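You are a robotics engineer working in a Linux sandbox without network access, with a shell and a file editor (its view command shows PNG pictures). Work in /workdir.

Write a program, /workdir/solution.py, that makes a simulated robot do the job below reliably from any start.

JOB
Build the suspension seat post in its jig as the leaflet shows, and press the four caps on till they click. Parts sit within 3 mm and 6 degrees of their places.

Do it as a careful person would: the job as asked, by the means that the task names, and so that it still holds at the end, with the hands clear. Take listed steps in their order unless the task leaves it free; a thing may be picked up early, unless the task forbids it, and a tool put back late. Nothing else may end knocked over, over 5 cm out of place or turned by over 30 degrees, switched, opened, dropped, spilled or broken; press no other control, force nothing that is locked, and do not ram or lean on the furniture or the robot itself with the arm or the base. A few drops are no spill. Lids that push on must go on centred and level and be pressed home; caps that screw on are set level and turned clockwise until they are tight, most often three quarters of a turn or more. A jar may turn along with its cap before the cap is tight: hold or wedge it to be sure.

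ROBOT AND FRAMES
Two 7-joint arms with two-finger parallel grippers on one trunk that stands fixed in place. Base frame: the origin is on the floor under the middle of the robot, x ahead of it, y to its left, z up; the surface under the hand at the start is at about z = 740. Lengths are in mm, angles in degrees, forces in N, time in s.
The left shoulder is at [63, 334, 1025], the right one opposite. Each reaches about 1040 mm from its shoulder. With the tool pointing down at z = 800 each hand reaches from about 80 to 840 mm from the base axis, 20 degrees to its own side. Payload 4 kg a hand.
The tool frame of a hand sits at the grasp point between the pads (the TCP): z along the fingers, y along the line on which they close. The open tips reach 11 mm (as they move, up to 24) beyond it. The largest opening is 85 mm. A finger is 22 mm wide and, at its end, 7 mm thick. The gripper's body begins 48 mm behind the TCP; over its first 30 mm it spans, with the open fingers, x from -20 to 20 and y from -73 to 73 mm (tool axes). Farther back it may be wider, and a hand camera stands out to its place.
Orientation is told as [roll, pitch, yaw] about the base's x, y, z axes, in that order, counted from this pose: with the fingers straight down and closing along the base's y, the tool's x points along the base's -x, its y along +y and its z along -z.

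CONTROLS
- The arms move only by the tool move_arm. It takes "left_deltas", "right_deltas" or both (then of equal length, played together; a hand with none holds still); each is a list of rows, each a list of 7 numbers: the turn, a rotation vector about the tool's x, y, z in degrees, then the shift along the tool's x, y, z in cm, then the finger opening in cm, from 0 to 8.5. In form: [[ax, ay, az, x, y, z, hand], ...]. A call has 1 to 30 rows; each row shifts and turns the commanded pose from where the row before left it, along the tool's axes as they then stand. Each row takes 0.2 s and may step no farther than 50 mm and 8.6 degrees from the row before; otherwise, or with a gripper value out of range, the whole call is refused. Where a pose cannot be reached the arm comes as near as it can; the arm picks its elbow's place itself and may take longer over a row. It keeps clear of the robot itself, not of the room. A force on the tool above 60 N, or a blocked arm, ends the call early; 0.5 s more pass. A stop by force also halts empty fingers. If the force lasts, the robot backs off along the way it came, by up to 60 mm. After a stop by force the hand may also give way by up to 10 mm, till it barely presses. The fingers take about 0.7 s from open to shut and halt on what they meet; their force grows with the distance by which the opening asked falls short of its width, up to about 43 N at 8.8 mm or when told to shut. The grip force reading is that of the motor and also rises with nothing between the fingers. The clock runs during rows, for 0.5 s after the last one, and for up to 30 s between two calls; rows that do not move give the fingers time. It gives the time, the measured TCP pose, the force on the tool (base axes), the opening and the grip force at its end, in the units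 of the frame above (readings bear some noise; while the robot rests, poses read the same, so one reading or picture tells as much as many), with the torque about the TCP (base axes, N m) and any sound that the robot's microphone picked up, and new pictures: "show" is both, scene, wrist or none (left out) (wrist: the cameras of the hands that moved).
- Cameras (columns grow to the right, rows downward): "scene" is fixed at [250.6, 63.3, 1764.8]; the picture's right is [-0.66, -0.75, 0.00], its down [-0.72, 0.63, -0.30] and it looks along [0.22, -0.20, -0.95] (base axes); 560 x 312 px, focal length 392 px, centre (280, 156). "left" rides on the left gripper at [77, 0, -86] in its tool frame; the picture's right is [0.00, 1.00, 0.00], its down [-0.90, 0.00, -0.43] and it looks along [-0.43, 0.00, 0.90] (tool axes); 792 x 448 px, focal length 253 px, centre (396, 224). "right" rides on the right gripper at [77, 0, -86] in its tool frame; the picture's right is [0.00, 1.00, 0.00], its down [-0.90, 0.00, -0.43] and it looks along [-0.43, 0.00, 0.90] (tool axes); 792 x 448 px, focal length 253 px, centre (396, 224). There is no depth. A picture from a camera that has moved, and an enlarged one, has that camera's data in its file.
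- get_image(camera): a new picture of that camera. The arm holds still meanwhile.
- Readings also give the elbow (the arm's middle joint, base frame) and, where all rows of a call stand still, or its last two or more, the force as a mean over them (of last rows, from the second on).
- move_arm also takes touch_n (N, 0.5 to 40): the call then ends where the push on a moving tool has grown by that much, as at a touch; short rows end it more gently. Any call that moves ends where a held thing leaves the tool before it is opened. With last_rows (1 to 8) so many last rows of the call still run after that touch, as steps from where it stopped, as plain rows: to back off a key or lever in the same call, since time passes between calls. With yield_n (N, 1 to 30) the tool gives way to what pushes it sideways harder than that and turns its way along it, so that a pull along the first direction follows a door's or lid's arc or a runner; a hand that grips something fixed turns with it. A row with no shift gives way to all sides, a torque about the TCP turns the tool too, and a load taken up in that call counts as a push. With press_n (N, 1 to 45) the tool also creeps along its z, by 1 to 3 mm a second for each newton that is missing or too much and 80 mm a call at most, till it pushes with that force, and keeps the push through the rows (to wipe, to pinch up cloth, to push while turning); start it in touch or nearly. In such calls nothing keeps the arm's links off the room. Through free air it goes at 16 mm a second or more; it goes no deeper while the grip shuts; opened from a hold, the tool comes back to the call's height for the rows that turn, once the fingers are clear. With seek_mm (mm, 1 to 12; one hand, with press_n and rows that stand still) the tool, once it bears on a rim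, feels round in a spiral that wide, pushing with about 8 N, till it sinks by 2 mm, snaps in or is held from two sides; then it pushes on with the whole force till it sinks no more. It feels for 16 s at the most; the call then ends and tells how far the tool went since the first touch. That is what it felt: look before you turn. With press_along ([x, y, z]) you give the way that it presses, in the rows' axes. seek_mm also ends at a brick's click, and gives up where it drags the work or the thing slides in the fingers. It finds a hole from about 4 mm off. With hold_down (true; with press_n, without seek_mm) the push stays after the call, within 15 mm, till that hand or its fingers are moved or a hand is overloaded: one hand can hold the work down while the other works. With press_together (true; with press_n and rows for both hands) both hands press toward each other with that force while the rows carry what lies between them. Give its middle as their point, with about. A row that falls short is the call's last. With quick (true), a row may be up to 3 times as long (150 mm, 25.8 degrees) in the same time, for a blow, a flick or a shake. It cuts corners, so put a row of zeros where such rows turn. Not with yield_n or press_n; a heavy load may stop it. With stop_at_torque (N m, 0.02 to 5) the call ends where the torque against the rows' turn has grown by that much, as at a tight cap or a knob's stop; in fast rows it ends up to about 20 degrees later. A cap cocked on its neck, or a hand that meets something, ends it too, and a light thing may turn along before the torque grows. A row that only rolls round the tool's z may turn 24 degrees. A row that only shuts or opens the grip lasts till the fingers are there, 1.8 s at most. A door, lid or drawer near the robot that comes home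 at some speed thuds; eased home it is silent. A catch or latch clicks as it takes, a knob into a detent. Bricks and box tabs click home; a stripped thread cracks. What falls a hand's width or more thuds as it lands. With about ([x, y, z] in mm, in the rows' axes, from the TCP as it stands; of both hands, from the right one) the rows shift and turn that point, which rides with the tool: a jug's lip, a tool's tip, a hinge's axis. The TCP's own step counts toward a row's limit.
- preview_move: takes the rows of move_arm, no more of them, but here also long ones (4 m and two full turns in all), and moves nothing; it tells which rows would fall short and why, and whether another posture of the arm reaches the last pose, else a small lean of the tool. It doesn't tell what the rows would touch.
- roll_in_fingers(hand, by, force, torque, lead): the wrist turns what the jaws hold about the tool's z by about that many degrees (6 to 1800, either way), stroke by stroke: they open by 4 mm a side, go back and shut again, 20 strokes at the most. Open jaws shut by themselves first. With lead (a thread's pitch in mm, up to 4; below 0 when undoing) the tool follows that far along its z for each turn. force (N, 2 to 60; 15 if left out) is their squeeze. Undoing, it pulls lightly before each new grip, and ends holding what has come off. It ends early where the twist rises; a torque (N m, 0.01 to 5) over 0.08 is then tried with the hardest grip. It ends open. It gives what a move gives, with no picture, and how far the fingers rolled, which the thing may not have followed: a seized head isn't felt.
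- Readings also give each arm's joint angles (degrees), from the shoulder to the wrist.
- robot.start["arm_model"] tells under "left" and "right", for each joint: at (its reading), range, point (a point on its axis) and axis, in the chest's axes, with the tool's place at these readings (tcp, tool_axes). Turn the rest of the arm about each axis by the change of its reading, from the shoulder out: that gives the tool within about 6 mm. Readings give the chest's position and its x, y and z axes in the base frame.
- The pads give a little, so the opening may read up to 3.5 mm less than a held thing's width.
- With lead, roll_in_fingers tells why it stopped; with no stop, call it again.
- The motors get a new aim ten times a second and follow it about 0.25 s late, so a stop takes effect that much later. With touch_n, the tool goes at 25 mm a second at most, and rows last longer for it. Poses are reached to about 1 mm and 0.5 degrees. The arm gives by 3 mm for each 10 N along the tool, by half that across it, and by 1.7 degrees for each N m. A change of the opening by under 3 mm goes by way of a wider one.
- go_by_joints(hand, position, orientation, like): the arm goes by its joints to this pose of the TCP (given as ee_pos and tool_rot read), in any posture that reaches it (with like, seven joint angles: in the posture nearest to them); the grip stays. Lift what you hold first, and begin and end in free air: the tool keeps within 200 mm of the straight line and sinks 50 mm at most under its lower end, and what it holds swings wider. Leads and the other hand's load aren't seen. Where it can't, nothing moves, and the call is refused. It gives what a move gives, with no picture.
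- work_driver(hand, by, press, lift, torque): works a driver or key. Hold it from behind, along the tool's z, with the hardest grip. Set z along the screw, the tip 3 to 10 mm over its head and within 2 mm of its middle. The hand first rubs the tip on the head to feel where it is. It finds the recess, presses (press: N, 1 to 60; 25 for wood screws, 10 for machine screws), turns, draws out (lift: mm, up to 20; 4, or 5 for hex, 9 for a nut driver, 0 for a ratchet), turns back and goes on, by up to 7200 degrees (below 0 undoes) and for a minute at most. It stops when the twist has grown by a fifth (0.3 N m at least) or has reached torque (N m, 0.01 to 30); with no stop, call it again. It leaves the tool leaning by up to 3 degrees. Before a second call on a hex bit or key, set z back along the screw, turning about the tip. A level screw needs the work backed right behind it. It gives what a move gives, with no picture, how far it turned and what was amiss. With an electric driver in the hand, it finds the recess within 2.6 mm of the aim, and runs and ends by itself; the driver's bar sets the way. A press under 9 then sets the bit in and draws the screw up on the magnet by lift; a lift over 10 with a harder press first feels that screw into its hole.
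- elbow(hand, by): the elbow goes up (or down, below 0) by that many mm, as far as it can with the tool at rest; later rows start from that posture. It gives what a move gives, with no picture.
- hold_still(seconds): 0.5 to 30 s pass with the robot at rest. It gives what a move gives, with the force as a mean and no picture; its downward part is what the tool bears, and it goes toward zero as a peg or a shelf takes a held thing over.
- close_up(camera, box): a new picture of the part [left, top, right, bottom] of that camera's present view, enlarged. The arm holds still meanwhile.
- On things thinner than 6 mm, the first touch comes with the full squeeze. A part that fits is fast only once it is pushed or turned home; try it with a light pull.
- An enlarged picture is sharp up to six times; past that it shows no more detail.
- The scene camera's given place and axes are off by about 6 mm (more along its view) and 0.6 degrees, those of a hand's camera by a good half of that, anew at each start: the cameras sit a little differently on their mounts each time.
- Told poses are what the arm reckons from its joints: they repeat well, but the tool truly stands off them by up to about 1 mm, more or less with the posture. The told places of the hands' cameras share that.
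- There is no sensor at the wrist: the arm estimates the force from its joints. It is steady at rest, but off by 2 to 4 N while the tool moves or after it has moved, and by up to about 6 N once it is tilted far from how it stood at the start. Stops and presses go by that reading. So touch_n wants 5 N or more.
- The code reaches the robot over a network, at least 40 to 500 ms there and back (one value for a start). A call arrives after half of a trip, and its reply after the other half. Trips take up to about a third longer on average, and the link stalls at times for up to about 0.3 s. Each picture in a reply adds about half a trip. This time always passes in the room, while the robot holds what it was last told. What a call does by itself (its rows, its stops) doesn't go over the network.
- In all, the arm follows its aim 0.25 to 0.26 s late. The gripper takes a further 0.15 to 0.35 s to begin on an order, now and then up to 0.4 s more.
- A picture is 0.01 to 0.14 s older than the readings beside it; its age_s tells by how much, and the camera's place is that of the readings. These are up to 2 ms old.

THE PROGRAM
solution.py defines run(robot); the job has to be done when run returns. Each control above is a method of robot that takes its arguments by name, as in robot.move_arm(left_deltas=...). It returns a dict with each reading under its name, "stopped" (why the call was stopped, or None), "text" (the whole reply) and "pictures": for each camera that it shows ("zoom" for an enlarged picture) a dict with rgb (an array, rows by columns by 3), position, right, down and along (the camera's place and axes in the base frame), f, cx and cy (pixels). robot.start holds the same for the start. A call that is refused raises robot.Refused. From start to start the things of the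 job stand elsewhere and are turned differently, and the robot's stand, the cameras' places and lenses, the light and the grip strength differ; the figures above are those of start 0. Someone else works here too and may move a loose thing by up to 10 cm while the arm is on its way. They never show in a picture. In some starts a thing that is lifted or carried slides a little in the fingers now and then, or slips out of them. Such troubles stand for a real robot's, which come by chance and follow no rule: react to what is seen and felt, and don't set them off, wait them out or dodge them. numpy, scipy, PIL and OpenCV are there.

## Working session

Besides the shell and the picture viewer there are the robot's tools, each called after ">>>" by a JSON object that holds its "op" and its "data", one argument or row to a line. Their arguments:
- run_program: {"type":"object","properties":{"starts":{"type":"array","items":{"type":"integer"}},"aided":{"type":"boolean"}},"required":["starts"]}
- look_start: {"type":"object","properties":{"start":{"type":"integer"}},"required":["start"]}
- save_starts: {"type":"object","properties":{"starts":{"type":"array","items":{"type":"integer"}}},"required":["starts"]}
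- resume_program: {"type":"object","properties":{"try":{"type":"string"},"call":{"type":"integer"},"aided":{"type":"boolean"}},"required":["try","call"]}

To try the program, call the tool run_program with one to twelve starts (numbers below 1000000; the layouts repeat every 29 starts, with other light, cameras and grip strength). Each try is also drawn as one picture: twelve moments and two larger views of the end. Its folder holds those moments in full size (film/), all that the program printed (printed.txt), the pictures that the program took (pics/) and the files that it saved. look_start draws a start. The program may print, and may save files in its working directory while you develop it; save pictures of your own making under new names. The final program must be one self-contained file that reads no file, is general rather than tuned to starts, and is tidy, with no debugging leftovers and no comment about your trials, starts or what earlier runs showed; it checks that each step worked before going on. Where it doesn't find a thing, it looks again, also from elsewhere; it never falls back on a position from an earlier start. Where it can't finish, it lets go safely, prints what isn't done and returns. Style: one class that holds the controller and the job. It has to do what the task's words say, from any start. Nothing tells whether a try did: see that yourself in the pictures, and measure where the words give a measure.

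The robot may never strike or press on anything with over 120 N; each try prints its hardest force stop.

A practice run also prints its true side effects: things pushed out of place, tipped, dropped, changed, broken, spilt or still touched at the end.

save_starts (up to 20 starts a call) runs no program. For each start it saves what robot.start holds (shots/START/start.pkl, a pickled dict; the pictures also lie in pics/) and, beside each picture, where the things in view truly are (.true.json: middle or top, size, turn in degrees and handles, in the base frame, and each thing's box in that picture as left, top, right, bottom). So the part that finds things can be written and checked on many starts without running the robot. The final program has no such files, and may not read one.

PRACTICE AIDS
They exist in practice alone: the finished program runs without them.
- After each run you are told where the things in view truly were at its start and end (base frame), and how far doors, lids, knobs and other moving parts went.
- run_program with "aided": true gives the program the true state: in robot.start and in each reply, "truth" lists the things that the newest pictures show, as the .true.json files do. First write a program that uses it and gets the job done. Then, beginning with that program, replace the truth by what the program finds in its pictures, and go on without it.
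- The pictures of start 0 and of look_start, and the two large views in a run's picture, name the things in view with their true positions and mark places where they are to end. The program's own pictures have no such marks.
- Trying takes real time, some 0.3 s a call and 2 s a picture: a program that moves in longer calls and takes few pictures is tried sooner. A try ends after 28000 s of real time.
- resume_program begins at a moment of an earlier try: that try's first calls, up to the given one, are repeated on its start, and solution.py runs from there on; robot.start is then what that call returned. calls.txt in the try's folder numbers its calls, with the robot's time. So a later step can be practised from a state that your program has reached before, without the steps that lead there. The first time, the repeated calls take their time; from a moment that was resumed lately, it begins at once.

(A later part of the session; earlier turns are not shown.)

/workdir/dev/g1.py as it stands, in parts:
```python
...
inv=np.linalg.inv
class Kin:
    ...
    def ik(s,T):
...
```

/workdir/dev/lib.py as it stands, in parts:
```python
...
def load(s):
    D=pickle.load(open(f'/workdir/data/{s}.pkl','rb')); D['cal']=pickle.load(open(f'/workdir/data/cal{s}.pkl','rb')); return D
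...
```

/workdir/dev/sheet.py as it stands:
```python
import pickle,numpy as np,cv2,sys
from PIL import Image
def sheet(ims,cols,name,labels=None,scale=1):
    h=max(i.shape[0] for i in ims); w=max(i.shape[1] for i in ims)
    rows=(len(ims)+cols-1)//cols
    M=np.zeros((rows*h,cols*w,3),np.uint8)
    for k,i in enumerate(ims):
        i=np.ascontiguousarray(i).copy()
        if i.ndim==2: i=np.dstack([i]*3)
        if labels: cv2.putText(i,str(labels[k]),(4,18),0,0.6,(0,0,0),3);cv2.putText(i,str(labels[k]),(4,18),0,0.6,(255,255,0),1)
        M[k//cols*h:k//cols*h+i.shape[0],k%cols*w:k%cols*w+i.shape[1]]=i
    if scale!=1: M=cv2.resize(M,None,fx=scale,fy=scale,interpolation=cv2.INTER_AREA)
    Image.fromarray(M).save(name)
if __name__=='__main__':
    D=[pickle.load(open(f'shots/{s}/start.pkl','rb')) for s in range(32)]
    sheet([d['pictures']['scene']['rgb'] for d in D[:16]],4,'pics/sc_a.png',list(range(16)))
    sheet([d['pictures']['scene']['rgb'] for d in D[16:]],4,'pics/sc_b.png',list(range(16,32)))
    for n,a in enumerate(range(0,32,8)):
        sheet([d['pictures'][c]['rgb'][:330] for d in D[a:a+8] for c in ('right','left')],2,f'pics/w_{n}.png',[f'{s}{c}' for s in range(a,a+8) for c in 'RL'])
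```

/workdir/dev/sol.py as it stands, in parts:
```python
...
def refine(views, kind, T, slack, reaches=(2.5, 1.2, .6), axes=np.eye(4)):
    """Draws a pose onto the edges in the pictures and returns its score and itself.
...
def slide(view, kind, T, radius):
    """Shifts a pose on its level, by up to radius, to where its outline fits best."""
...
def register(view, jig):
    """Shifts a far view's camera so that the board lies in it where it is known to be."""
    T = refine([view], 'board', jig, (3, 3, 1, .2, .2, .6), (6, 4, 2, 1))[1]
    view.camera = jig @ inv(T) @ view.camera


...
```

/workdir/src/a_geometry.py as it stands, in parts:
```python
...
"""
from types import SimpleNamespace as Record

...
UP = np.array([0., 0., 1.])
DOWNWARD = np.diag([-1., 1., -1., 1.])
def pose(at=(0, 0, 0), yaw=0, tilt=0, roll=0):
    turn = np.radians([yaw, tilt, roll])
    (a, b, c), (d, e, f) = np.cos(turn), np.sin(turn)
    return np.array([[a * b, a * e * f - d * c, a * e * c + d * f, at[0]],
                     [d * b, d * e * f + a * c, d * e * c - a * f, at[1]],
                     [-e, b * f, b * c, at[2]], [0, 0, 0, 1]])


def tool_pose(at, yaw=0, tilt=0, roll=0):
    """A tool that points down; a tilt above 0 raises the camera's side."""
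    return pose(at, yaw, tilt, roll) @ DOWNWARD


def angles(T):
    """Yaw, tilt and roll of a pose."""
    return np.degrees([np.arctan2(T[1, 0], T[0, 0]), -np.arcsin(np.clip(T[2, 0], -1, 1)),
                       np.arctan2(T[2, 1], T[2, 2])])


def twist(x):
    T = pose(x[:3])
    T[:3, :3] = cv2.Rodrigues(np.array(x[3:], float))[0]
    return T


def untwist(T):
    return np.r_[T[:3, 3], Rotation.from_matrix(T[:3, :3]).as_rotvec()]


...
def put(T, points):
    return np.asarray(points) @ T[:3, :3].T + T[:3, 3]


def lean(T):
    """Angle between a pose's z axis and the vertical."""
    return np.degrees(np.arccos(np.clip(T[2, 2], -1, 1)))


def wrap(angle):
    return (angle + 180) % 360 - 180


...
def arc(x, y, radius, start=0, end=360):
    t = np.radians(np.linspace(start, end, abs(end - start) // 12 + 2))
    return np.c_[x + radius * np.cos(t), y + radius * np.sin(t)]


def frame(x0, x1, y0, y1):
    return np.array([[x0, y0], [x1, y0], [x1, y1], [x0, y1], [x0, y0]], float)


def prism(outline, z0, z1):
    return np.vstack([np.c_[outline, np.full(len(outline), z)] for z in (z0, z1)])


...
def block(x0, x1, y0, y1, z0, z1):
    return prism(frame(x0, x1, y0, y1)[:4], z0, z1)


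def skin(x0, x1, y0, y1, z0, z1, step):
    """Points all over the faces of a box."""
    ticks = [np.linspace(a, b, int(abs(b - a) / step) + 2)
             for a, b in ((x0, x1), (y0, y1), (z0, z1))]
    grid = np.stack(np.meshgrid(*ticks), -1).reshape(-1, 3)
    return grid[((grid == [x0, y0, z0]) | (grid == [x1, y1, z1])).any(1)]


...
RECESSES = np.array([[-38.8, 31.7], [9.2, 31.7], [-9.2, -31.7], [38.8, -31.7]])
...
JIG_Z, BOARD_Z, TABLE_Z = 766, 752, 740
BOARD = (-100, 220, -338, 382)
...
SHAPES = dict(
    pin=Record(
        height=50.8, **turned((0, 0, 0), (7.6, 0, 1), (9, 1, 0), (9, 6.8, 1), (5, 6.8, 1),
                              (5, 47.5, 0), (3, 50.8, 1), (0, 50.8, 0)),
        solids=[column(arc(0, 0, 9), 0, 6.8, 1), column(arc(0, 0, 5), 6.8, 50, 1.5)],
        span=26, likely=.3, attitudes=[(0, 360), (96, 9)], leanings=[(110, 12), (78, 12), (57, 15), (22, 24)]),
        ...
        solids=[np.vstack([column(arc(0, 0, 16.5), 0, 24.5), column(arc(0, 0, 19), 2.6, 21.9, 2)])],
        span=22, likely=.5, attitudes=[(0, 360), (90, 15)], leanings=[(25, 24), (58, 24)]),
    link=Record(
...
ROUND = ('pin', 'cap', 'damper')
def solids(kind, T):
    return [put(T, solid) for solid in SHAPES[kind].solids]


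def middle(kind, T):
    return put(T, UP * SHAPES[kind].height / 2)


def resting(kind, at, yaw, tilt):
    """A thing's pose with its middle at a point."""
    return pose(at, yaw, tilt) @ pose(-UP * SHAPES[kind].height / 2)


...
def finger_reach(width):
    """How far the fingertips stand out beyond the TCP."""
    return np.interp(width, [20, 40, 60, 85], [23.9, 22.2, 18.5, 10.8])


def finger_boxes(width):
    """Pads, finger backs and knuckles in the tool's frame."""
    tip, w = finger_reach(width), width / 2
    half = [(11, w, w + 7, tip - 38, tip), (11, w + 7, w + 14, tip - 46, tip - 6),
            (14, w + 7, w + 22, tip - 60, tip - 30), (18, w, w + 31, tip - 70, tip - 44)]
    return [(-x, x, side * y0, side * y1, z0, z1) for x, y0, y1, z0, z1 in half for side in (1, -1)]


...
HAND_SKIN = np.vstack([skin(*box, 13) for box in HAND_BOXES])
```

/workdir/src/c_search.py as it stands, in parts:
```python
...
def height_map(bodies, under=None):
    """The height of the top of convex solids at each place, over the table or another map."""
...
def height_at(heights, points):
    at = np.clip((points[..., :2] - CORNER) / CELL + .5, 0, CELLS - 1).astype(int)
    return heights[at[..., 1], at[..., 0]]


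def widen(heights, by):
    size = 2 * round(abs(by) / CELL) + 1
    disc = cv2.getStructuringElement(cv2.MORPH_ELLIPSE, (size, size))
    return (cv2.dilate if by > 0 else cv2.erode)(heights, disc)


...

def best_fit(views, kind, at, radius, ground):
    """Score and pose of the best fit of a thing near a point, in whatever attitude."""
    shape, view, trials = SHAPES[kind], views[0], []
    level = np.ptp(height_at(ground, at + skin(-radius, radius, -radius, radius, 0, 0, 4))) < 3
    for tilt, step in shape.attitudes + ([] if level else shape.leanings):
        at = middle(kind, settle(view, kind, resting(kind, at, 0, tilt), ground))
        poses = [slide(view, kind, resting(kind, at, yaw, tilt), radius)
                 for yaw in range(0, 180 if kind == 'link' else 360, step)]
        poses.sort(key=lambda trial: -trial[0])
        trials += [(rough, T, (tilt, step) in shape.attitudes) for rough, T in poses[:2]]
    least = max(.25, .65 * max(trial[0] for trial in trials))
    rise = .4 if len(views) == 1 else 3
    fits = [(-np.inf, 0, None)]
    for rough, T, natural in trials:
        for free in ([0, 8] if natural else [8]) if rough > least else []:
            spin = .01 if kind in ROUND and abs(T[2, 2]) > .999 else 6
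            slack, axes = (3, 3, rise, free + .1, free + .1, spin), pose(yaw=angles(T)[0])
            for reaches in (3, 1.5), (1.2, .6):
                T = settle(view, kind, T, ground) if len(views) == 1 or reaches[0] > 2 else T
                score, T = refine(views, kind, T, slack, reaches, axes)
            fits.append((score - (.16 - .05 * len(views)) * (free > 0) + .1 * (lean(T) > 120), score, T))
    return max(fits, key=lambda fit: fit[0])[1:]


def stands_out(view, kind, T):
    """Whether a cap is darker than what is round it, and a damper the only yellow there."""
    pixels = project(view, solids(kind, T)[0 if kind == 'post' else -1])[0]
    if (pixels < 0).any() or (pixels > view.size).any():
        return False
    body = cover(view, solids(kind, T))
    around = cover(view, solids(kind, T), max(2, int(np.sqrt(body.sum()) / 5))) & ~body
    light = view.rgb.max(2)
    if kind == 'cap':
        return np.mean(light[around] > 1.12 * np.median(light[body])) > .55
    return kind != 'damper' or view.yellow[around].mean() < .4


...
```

View /workdir/pics/q.png

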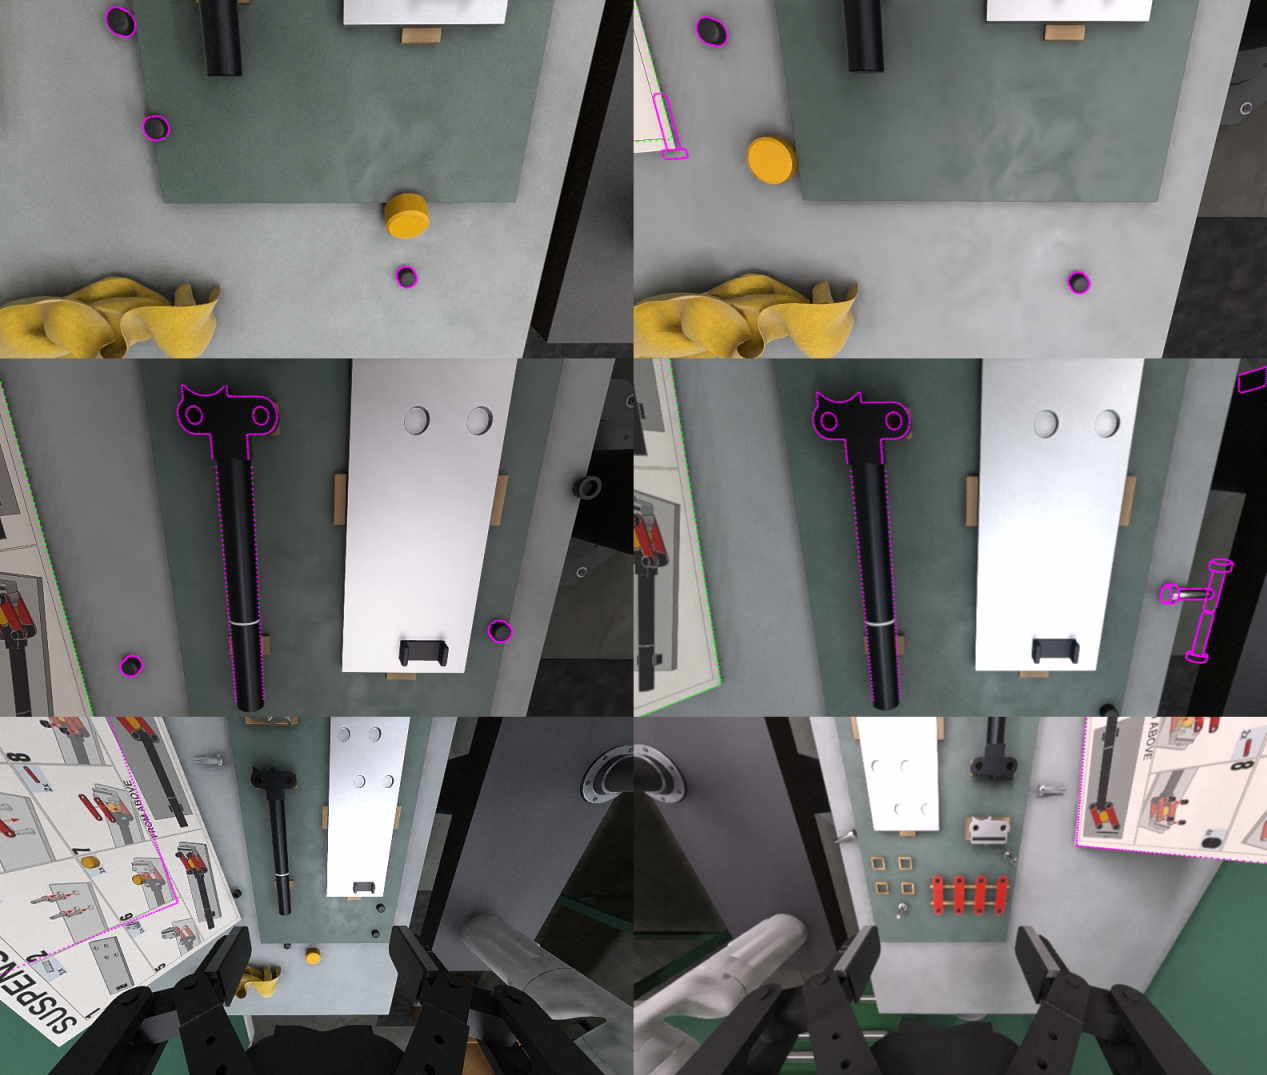

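```bash
cd /workdir && python - <<'E'
p='/workdir/src/c_search.py'; s=open(p).read()
s=s.replace("np.median(light[body])) > .55","np.median(light[body])) > .3")
s=s.replace('''def best_fit(''','''def find_leaflet(views, jig):
    """Score and pose of the leaflet's stand behind the board."""
    trials = []
    for view in views:
        found = [slide(view, 'leaflet', jig @ pose((x, y, TABLE_Z - JIG_Z), yaw), 25)
                 for x in range(260, 390, 40) for y in range(-60, 230, 40)
                 for yaw in range(-21, 22, 3)]
        trials += sorted(found, key=lambda trial: -trial[0])[:6]
    return max((refine(views, 'leaflet', T, (15, 15, .3, .1, .1, 4), (12, 6, 3, 2))
                for _, T in trials), key=lambda fit: fit[0])


def best_fit(''',1)
open(p,'w').write(s)
p='/workdir/src/a_geometry.py'; s=open(p).read()
s=s.replace("span=22, likely=.5","span=22, likely=.33")
s=s.replace("from types import","from functools import cache\nfrom types import")
s=s.replace('''def lean(T):''','''def raised(T, by):
    return pose(UP * by) @ T


def lean(T):''')
s=s.replace("np.clip(T[2, 2], -1, 1)","np.clip(T[..., 2, 2], -1, 1)")
open(p,'w').write(s)
E
cat > src/d_motion.py <<'E'


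# ---------------------------------------------------------------- the arms

SIDE = dict(left=-1, right=1)
SHOULDER = {hand: np.array([63., -334 * side, 1025]) for hand, side in SIDE.items()}
PARKING = {hand: tool_pose((280, -590 * side, 1020), -170 * side) for hand, side in SIDE.items()}
UPPER_ARM, FOREARM, HAND = 421, 314, 309
TRUNK = [block(-200, 110, -334, 334, TABLE_Z, 1100)]
TRUNK += [prism(arc(*at[:2], 85), TABLE_Z, 1100) for at in SHOULDER.values()]


def joints(hand, T):
    """Joint angles for tool poses with the elbow up, and how far they stay from their limits."""
    x, y, z = np.moveaxis(T[..., :3, 3] - HAND * T[..., :3, 2] - SHOULDER[hand], -1, 0)
    out, swing = np.hypot(x, y), np.arctan2(y, x)
    bend = (out ** 2 + z ** 2 - UPPER_ARM ** 2 - FOREARM ** 2) / (2 * UPPER_ARM * FOREARM)
    bend = np.arccos(np.clip(bend, -1, 1))
    lift = np.arctan2(out, z) - np.arctan2(np.sin(bend), UPPER_ARM / FOREARM + np.cos(bend))
    forearm = Rotation.from_euler('ZY', np.stack([swing, lift + bend], -1)).as_matrix()
    M = np.swapaxes(forearm, -1, -2) @ T[..., :3, :3]
    roll, spin = np.arctan2(M[..., 1, 2], M[..., 0, 2]), np.arctan2(M[..., 2, 1], -M[..., 2, 0])
    q = np.degrees([swing * SIDE[hand], lift, 0 * lift, bend, -roll * SIDE[hand],
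                    np.arccos(np.clip(M[..., 2, 2], -1, 1)), np.pi - spin * SIDE[hand]])
    q[6] = wrap(q[6])
    spare = [q[3] - 14, 143 - q[3], 115 - abs(q[4]), q[5] - 14, 114 - q[5], 168 - abs(q[6])]
    return q, np.min(spare, 0)


def to_polar(hand, T, last_joint):
    """A tool pose round the shoulder; the yaw is counted as the last joint has to turn."""
    x, y = T[:2, 3] - SHOULDER[hand][:2]
    swing = np.degrees(np.arctan2(y, x))
    yaw, tilt, roll = angles(T @ DOWNWARD)
    about = swing + SIDE[hand] * (last_joint + 180)
    return np.array([np.hypot(x, y), swing, T[2, 3], about + wrap(yaw - about), tilt, roll])


def from_polar(hand, p):
    x, y, _ = put(pose(SHOULDER[hand], p[1]), [p[0], 0, 0])
    return tool_pose((x, y, p[2]), *p[3:])


def eased(p):
    """The nearest polar pose that is upright and well within reach."""
    about = p[1] + np.sign(p[3] - p[1]) * np.clip(abs(p[3] - p[1]), 20, 340)
    return np.array([np.clip(p[0], 275, 675), p[1], p[2], about, 0, 0])


def shortfall(heights, T, cloud):
    """By how much a tool pose has to rise till its points are above the heights."""
    points = put(T, cloud)
    return np.max(height_at(heights, points) - points[:, 2])


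def route(hand, start, end, heights, cloud):
    """Poses from above one polar pose to above another, at a height that clears everything."""
    direct = abs(end[3] - start[3]) < 35 and abs(end[1] - start[1]) < 15
    stops = [start, end] if direct else [start, eased(start), eased(end), end]
    steps = [start]
    for a, b in zip(stops, stops[1:]):
        way = np.hypot(b[0] - a[0], np.radians(b[1] - a[1]) * max(a[0], b[0]))
        count = int(np.ceil(max(way / 32, norm(b[3:] - a[3:]) / 7.5) - .01))
        steps += list(np.linspace(a, b, count + 1)[1:])
    level = max(p[2] + shortfall(heights, from_polar(hand, p), cloud) for p in steps)
    return [from_polar(hand, np.r_[p[:2], max(z, level), p[3:]])
            for p, z in zip(steps, np.linspace(start[2], end[2], len(steps)))]


def subdivide(start, poses, step):
    """Poses so close together that each is one row."""
    path = []
    for a, b in zip([start] + poses, poses):
        x = untwist(inv(a) @ b)
        count = int(max(norm(x[:3]) / step, np.degrees(norm(x[3:])) / 8.2)) + 1
        path += [a @ twist(x * k / count) for k in range(1, count + 1)]
    return path


# ---------------------------------------------------------------- grips

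# width in the fingers; point pinched; yaws of the tool there; how far the tips may pass that point;
# for round parts, the stretch of the axis that can be pinched and how much of it has to be
GRIPS = dict(
    pin=Record(width=10, at=(0, 0, 32), yaws=[0], depths=(7, 4, 1, -2), axis=(10, 47, 7)),
    cap=Record(width=18, at=(0, 0, 6.3), yaws=[0], depths=(3.6, 2, .5, -1), axis=(.5, 10.8, 4)),
    damper=Record(width=38, at=(0, 0, 12.2), yaws=[0], depths=(4, 0, -4), axis=(3, 22, 8)),
    link=Record(width=20, at=(0, 0, 2.5), yaws=[90, -90], depths=(1.7,)),
    post=Record(width=27.2, at=(0, 85, 12.5), yaws=[90], depths=(8,)),
    cradle=Record(width=39, at=(-18, 7.5, 18), yaws=[0, 180], depths=(7,)))
OPEN_BY, RELEASE_BY = 13, 8

# The leaflet's steps: each part's place in the jig's frame.
LINK_PLACES = [((RECESSES[i] + RECESSES[i + 2]) / 2, 25) for i in (0, 1)]
STEPS = [('pin', pose((*at, -7))) for at in RECESSES]
STEPS += [('link', pose((*at, 0), yaw)) for at, yaw in LINK_PLACES]
STEPS += [('post', pose((-14.8, 31.7, 5))), ('cradle', pose((14.8, -31.7, 5), 180)),
          ('damper', pose((0, 0, 5)))]
STEPS += [('link', pose((*at, 30), yaw)) for at, yaw in LINK_PLACES]
STEPS += [('cap', pose((*at, 36))) for at in RECESSES]


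@cache
def finger_cloud(width, opening):
    """Points on the fingers as they close from an opening to a width."""
    return np.vstack([skin(*box, 3.7) if box[1] < 12 else skin(*box, 6)
                      for size in (width, opening) for box in finger_boxes(size)])


@cache
def holds(kind):
    """Ways to hold a part: its poses in the tool's frame, and their costs."""
    grip, found = GRIPS[kind], []
    tip = finger_reach(grip.width)
    pitches = range(-180, 180, 6) if kind in ROUND else [0]
    offsets = (0, 2.5, -2.5, 5, -5, 8, -8) if kind in ROUND + ('link',) else [0]
    for yaw, pitch, offset, depth in product(grip.yaws, pitches, offsets, grip.depths):
        hold = inv(tool_pose(grip.at, yaw, pitch) @ pose((offset, 0, depth - tip)))
        cost = 1.5 * abs(offset) + 2 * (grip.depths[0] - depth)
        if kind in ROUND:
            x, _, z = put(hold, np.outer(np.arange(*grip.axis[:2], .25), UP)).T
            pinched = np.sum((abs(x) < 10.5) & (z < tip - .5)) / 4
            x, _, z = put(hold, SHAPES[kind].solids[0]).T
            if pinched < grip.axis[2] or kind == 'pin' and np.any((abs(x) < 13) & (z < tip + 2)):
                continue
            cost += 50 * max(0, 1 - pinched / grip.axis[2] / 1.8)
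        found.append((hold, cost))
    return [np.array(values) for values in zip(*found)]


def spins(kind):
    """The turns about its own axis that leave a part as it was."""
    step = 15 if kind in ROUND else 180 if kind == 'link' else 360
    return np.array([pose(yaw=yaw) for yaw in range(0, 360, step)])


def tidied(kind, T):
    """The same place of a part, told with a round part's y level and a two-faced one's z up."""
    if kind in ('damper', 'link') and T[2, 2] < 0:
        T = T @ pose(UP * SHAPES[kind].height, tilt=180)
    if kind not in ROUND:
        return T
    tilt = lean(T) if 4 < lean(T) < 176 else round(lean(T) / 180) * 180
    return resting(kind, middle(kind, T), np.degrees(np.arctan2(T[1, 2], T[0, 2])), tilt)


def make_room(bodies):
    """Height maps of the solids: plain, widened in steps for the fingers, and for the hand."""
    heights = height_map(bodies)
    return Record(fingers=[heights] + [widen(heights, by) for by in (2, 4, 8)],
                  hand=widen(heights, 8) + 8)


def awkwardness(hand, tools):
    """Costs of tool poses by their lean and by the joints, there and higher up."""
    spare = np.minimum(joints(hand, tools)[1], joints(hand, raised(tools, 70))[1])
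    slant, roll = 180 - lean(tools), np.degrees(np.arcsin(np.minimum(abs(tools[:, 2, 1]), 1)))
    cost = .5 * slant + roll + 1.2 * np.maximum(0, 18 - spare)
    return np.where((spare > 0) & (slant < 58) & (roll < 32), cost, np.inf)


def tightness(room, tool, kind, opening):
    """The cost of a tool pose by how little room the fingers have; infinite where it collides."""
    width = GRIPS[kind].width
    cloud = finger_cloud(width, width + opening)
    if shortfall(room.hand, tool, HAND_SKIN) < 0:
        for heights, cost in zip(room.fingers[::-1], (0, 5, 20, 60)):
            if shortfall(heights, tool, cloud) < -.3:
                return cost
    return np.inf


def best_release(hand, kind, hold, goals, room, come_from, may_drop):
    """Cost and tool pose of the best way to leave a held part at one of some poses."""
    tools = goals @ inv(hold)
    cost = awkwardness(hand, tools) + .04 * abs(joints(hand, tools)[0][6] - come_from)
    best, width = (np.inf, None), GRIPS[kind].width
    for i in np.argsort(cost)[:40]:
        if cost[i] >= best[0]:
            break
        drop = 0
        if may_drop:
            cloud = finger_cloud(width, width + RELEASE_BY)
            drop = max(0, shortfall(room.fingers[0], tools[i], cloud) + 1)
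        tool = raised(tools[i], drop)
        total = cost[i] + 8 * drop + tightness(room, tool, kind, RELEASE_BY)
        if total < best[0] and drop < 6:
            best = total, tool
    return best


def free_spots(jig, heights, near):
    """Level, empty places on the board, the nearest first."""
    x, y = np.meshgrid(np.arange(BOARD[0] + 45, BOARD[1] - 40, 23.),
                       np.arange(BOARD[2] + 45, BOARD[3] - 40, 23.))
    spots = put(jig, np.c_[x.ravel(), y.ravel(), np.full(x.size, BOARD_Z - JIG_Z)])
    spots = spots[height_at(widen(heights, 32), spots) < BOARD_Z + 1]
    chosen = []
    for spot in spots[np.argsort(norm(spots - near, axis=1))]:
        if all(norm(spot - other) > 45 for other in chosen):
            chosen.append(spot)
    return chosen[:10]


def rests(hand, kind, tilts, spots, room):
    """Poses in which a part may be left on the spots so that it is easy to take up again."""
    goals = []
    for spot, tilt, yaw in product(spots, tilts, range(0, 360, 30)):
        height = GRIPS[kind].width if abs(tilt) == 90 else SHAPES[kind].height
        goals.append(resting(kind, spot + UP * height / 2, yaw, tilt))
    goals = np.array(goals).reshape(-1, 4, 4)
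    if 90 in tilts:
        again = goals @ np.array([tool_pose(UP * 6, 0, -45 * side) @ pose(-UP * 32) for side
                                  in np.sign(np.sum(goals[:, :3, 0] * -UP, 1))]).reshape(-1, 4, 4)
        goals = goals[[cost < 45 and tightness(room, tool, kind, OPEN_BY) < 10
                       for cost, tool in zip(awkwardness(hand, again), again)]]
    return goals


def plan_pick(hand, part, goals, room, last_joint, may_drop):
    """The cheapest pair of a grip on a part and a release at one of the goals, or None."""
    poses, costs = holds(part.kind)
    if not len(goals):
        return None
    usable = lean(goals[:: len(goals) // 24 + 1, None] @ inv(poses)).max(0) > (
        122 if may_drop else 154)
    poses, costs = poses[usable], costs[usable]
    tools = (part.pose @ spins(part.kind))[:, None] @ inv(poses)
    tools, which = tools.reshape(-1, 4, 4), np.tile(np.arange(len(poses)), len(tools))
    if not len(tools):
        return None
    turn = joints(hand, tools)[0][6]
    cost = costs[which] + awkwardness(hand, tools) + .04 * abs(turn - last_joint)
    best, releases = Record(cost=np.inf), {}
    for i in np.argsort(cost)[:1500]:
        if cost[i] >= best.cost:
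            break
        total = cost[i] + tightness(room, tools[i], part.kind, OPEN_BY)
        if total < best.cost:
            hold = poses[which[i]]
            if which[i] not in releases:
                releases[which[i]] = best_release(hand, part.kind, hold, goals, room, turn[i],
                                                  may_drop)
            extra, release = releases[which[i]]
            if total + extra < best.cost:
                best = Record(cost=total + extra, hand=hand, tool=tools[i], hold=hold,
                              release=release, rest=may_drop)
    return best if best.cost < np.inf else None
E
sed -i 's/^from functools import cache$/from functools import cache\nfrom itertools import product/' src/a_geometry.py
cd dev && cat > q6.py <<'E'
from lib import *
import g1
D=load(54)
rng=np.random.default_rng(0)
for h in ('left','right'):
    K=g1.Kin(D['start'],h)
    for i in range(7):
        T=tool_pose((rng.uniform(250,650),rng.uniform(-300,300),800),rng.uniform(-180,180),rng.choice([0,30,-45]))
        q,m=K.ik(T); q2,m2=joints(h,T); print(h[0],q.round(),round(m),q2.round(),round(m2))
for s in (54,51,20,40):
    D=load(s); J=D['cal']['left'][1]; t=time.time()
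    ws=[view(D,k) for k in ('wideleft','wideright')]
    for v in ws: register(v,D['cal'][v.hand][1])
    sc,L=find_leaflet(ws,J); print(s,sc,(inv(J)@L)[:3,3],angles(L)[0],time.time()-t)
for k in GRIPS: t=time.time(); print(k,len(holds(k)[0]),time.time()-t,len(finger_cloud(20,33)),len(HAND_SKIN))
E
python q6.py
```

```text
l [ 46.  59.   0.  56.  -0.  65. -61.] 52 [ 47.  59.   0.  56.   0.  65. -62.] 42
l [  9.  44.   0.  89.  -0.  47. 133.] 42 [ 10.  44.   0.  90.   0.  46. 132.] 32
l [32. 49.  0. 78. -0. 53. -9.] 64 [33. 49.  0. 78.  0. 53. -9.] 39
l [  9.  46.  -0. 114. -17.  64.  -8.] 31 [ 10.  46.   0. 114. -18.  63.  -8.] 29
l [47. 72.  0. 26. -0. 82.  2.] 24 [48. 73.  0. 25.  0. 82.  1.] 11
l [  69.   41.    0.  109.   55.   37. -126.] 36 [  69.   42.    0.  108.   54.   37. -126.] 23
l [ 43.  28.  -0. 127.   0.  25.  83.] 18 [ 44.  29.   0. 127.   0.  24.  83.] 10
r [ 74.  66.   0.  47.  33.  65. -94.] 45 [ 74.  67.   0.  46.  33.  66. -94.] 32
r [   7.   54.  -34.  107.   24.  -11. -157.] 18 [  30.   48.    0.  108. -118.   29.  -30.] -3
r [ 51.  60.  -0.  63. -19.  81. 145.] 30 [ 51.  60.   0.  62. -20.  81. 145.] 23
r [ 45.  38.  -0. 105.   0.  38. -85.] 40 [ 46.  38.   0. 104.   0.  38. -86.] 24
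r [67. 63.  0. 66. 32. 85. 36.] 32 [68. 63.  0. 66. 32. 86. 36.] 28
r [ 28.  41.  -0.  97.   0.  42. 113.] 48 [ 29.  41.   0.  97.   0.  42. 112.] 28
r [ 46.  74.  -3.  38. -10. 111. -18.] 6 [ 48.  75.   0.  37. -13. 111. -18.] 3
54 0.9294322923437087 [300.01 108.09 -25.55] 10.086256585485316 0.6556808948516846
51 0.9214949291074817 [334.01 128.32 -22.81] 1.3818314879448363 0.7158491611480713
20 0.9575553016657825 [266.47  57.57 -23.59] 0.9911831908832784 0.6644108295440674
40 0.9195603956422187 [330.23  22.26 -26.99] 2.2242609190346094 0.6724472045898438
pin 1006 0.11598896980285645 2960 1498
cap 1313 0.09992408752441406 2960 1498
damper 690 0.0804142951965332 2960 1498
link 14 0.0004773139953613281 2960 1498
post 1 4.482269287109375e-05 2960 1498
cradle 2 7.343292236328125e-05 2960 1498
```

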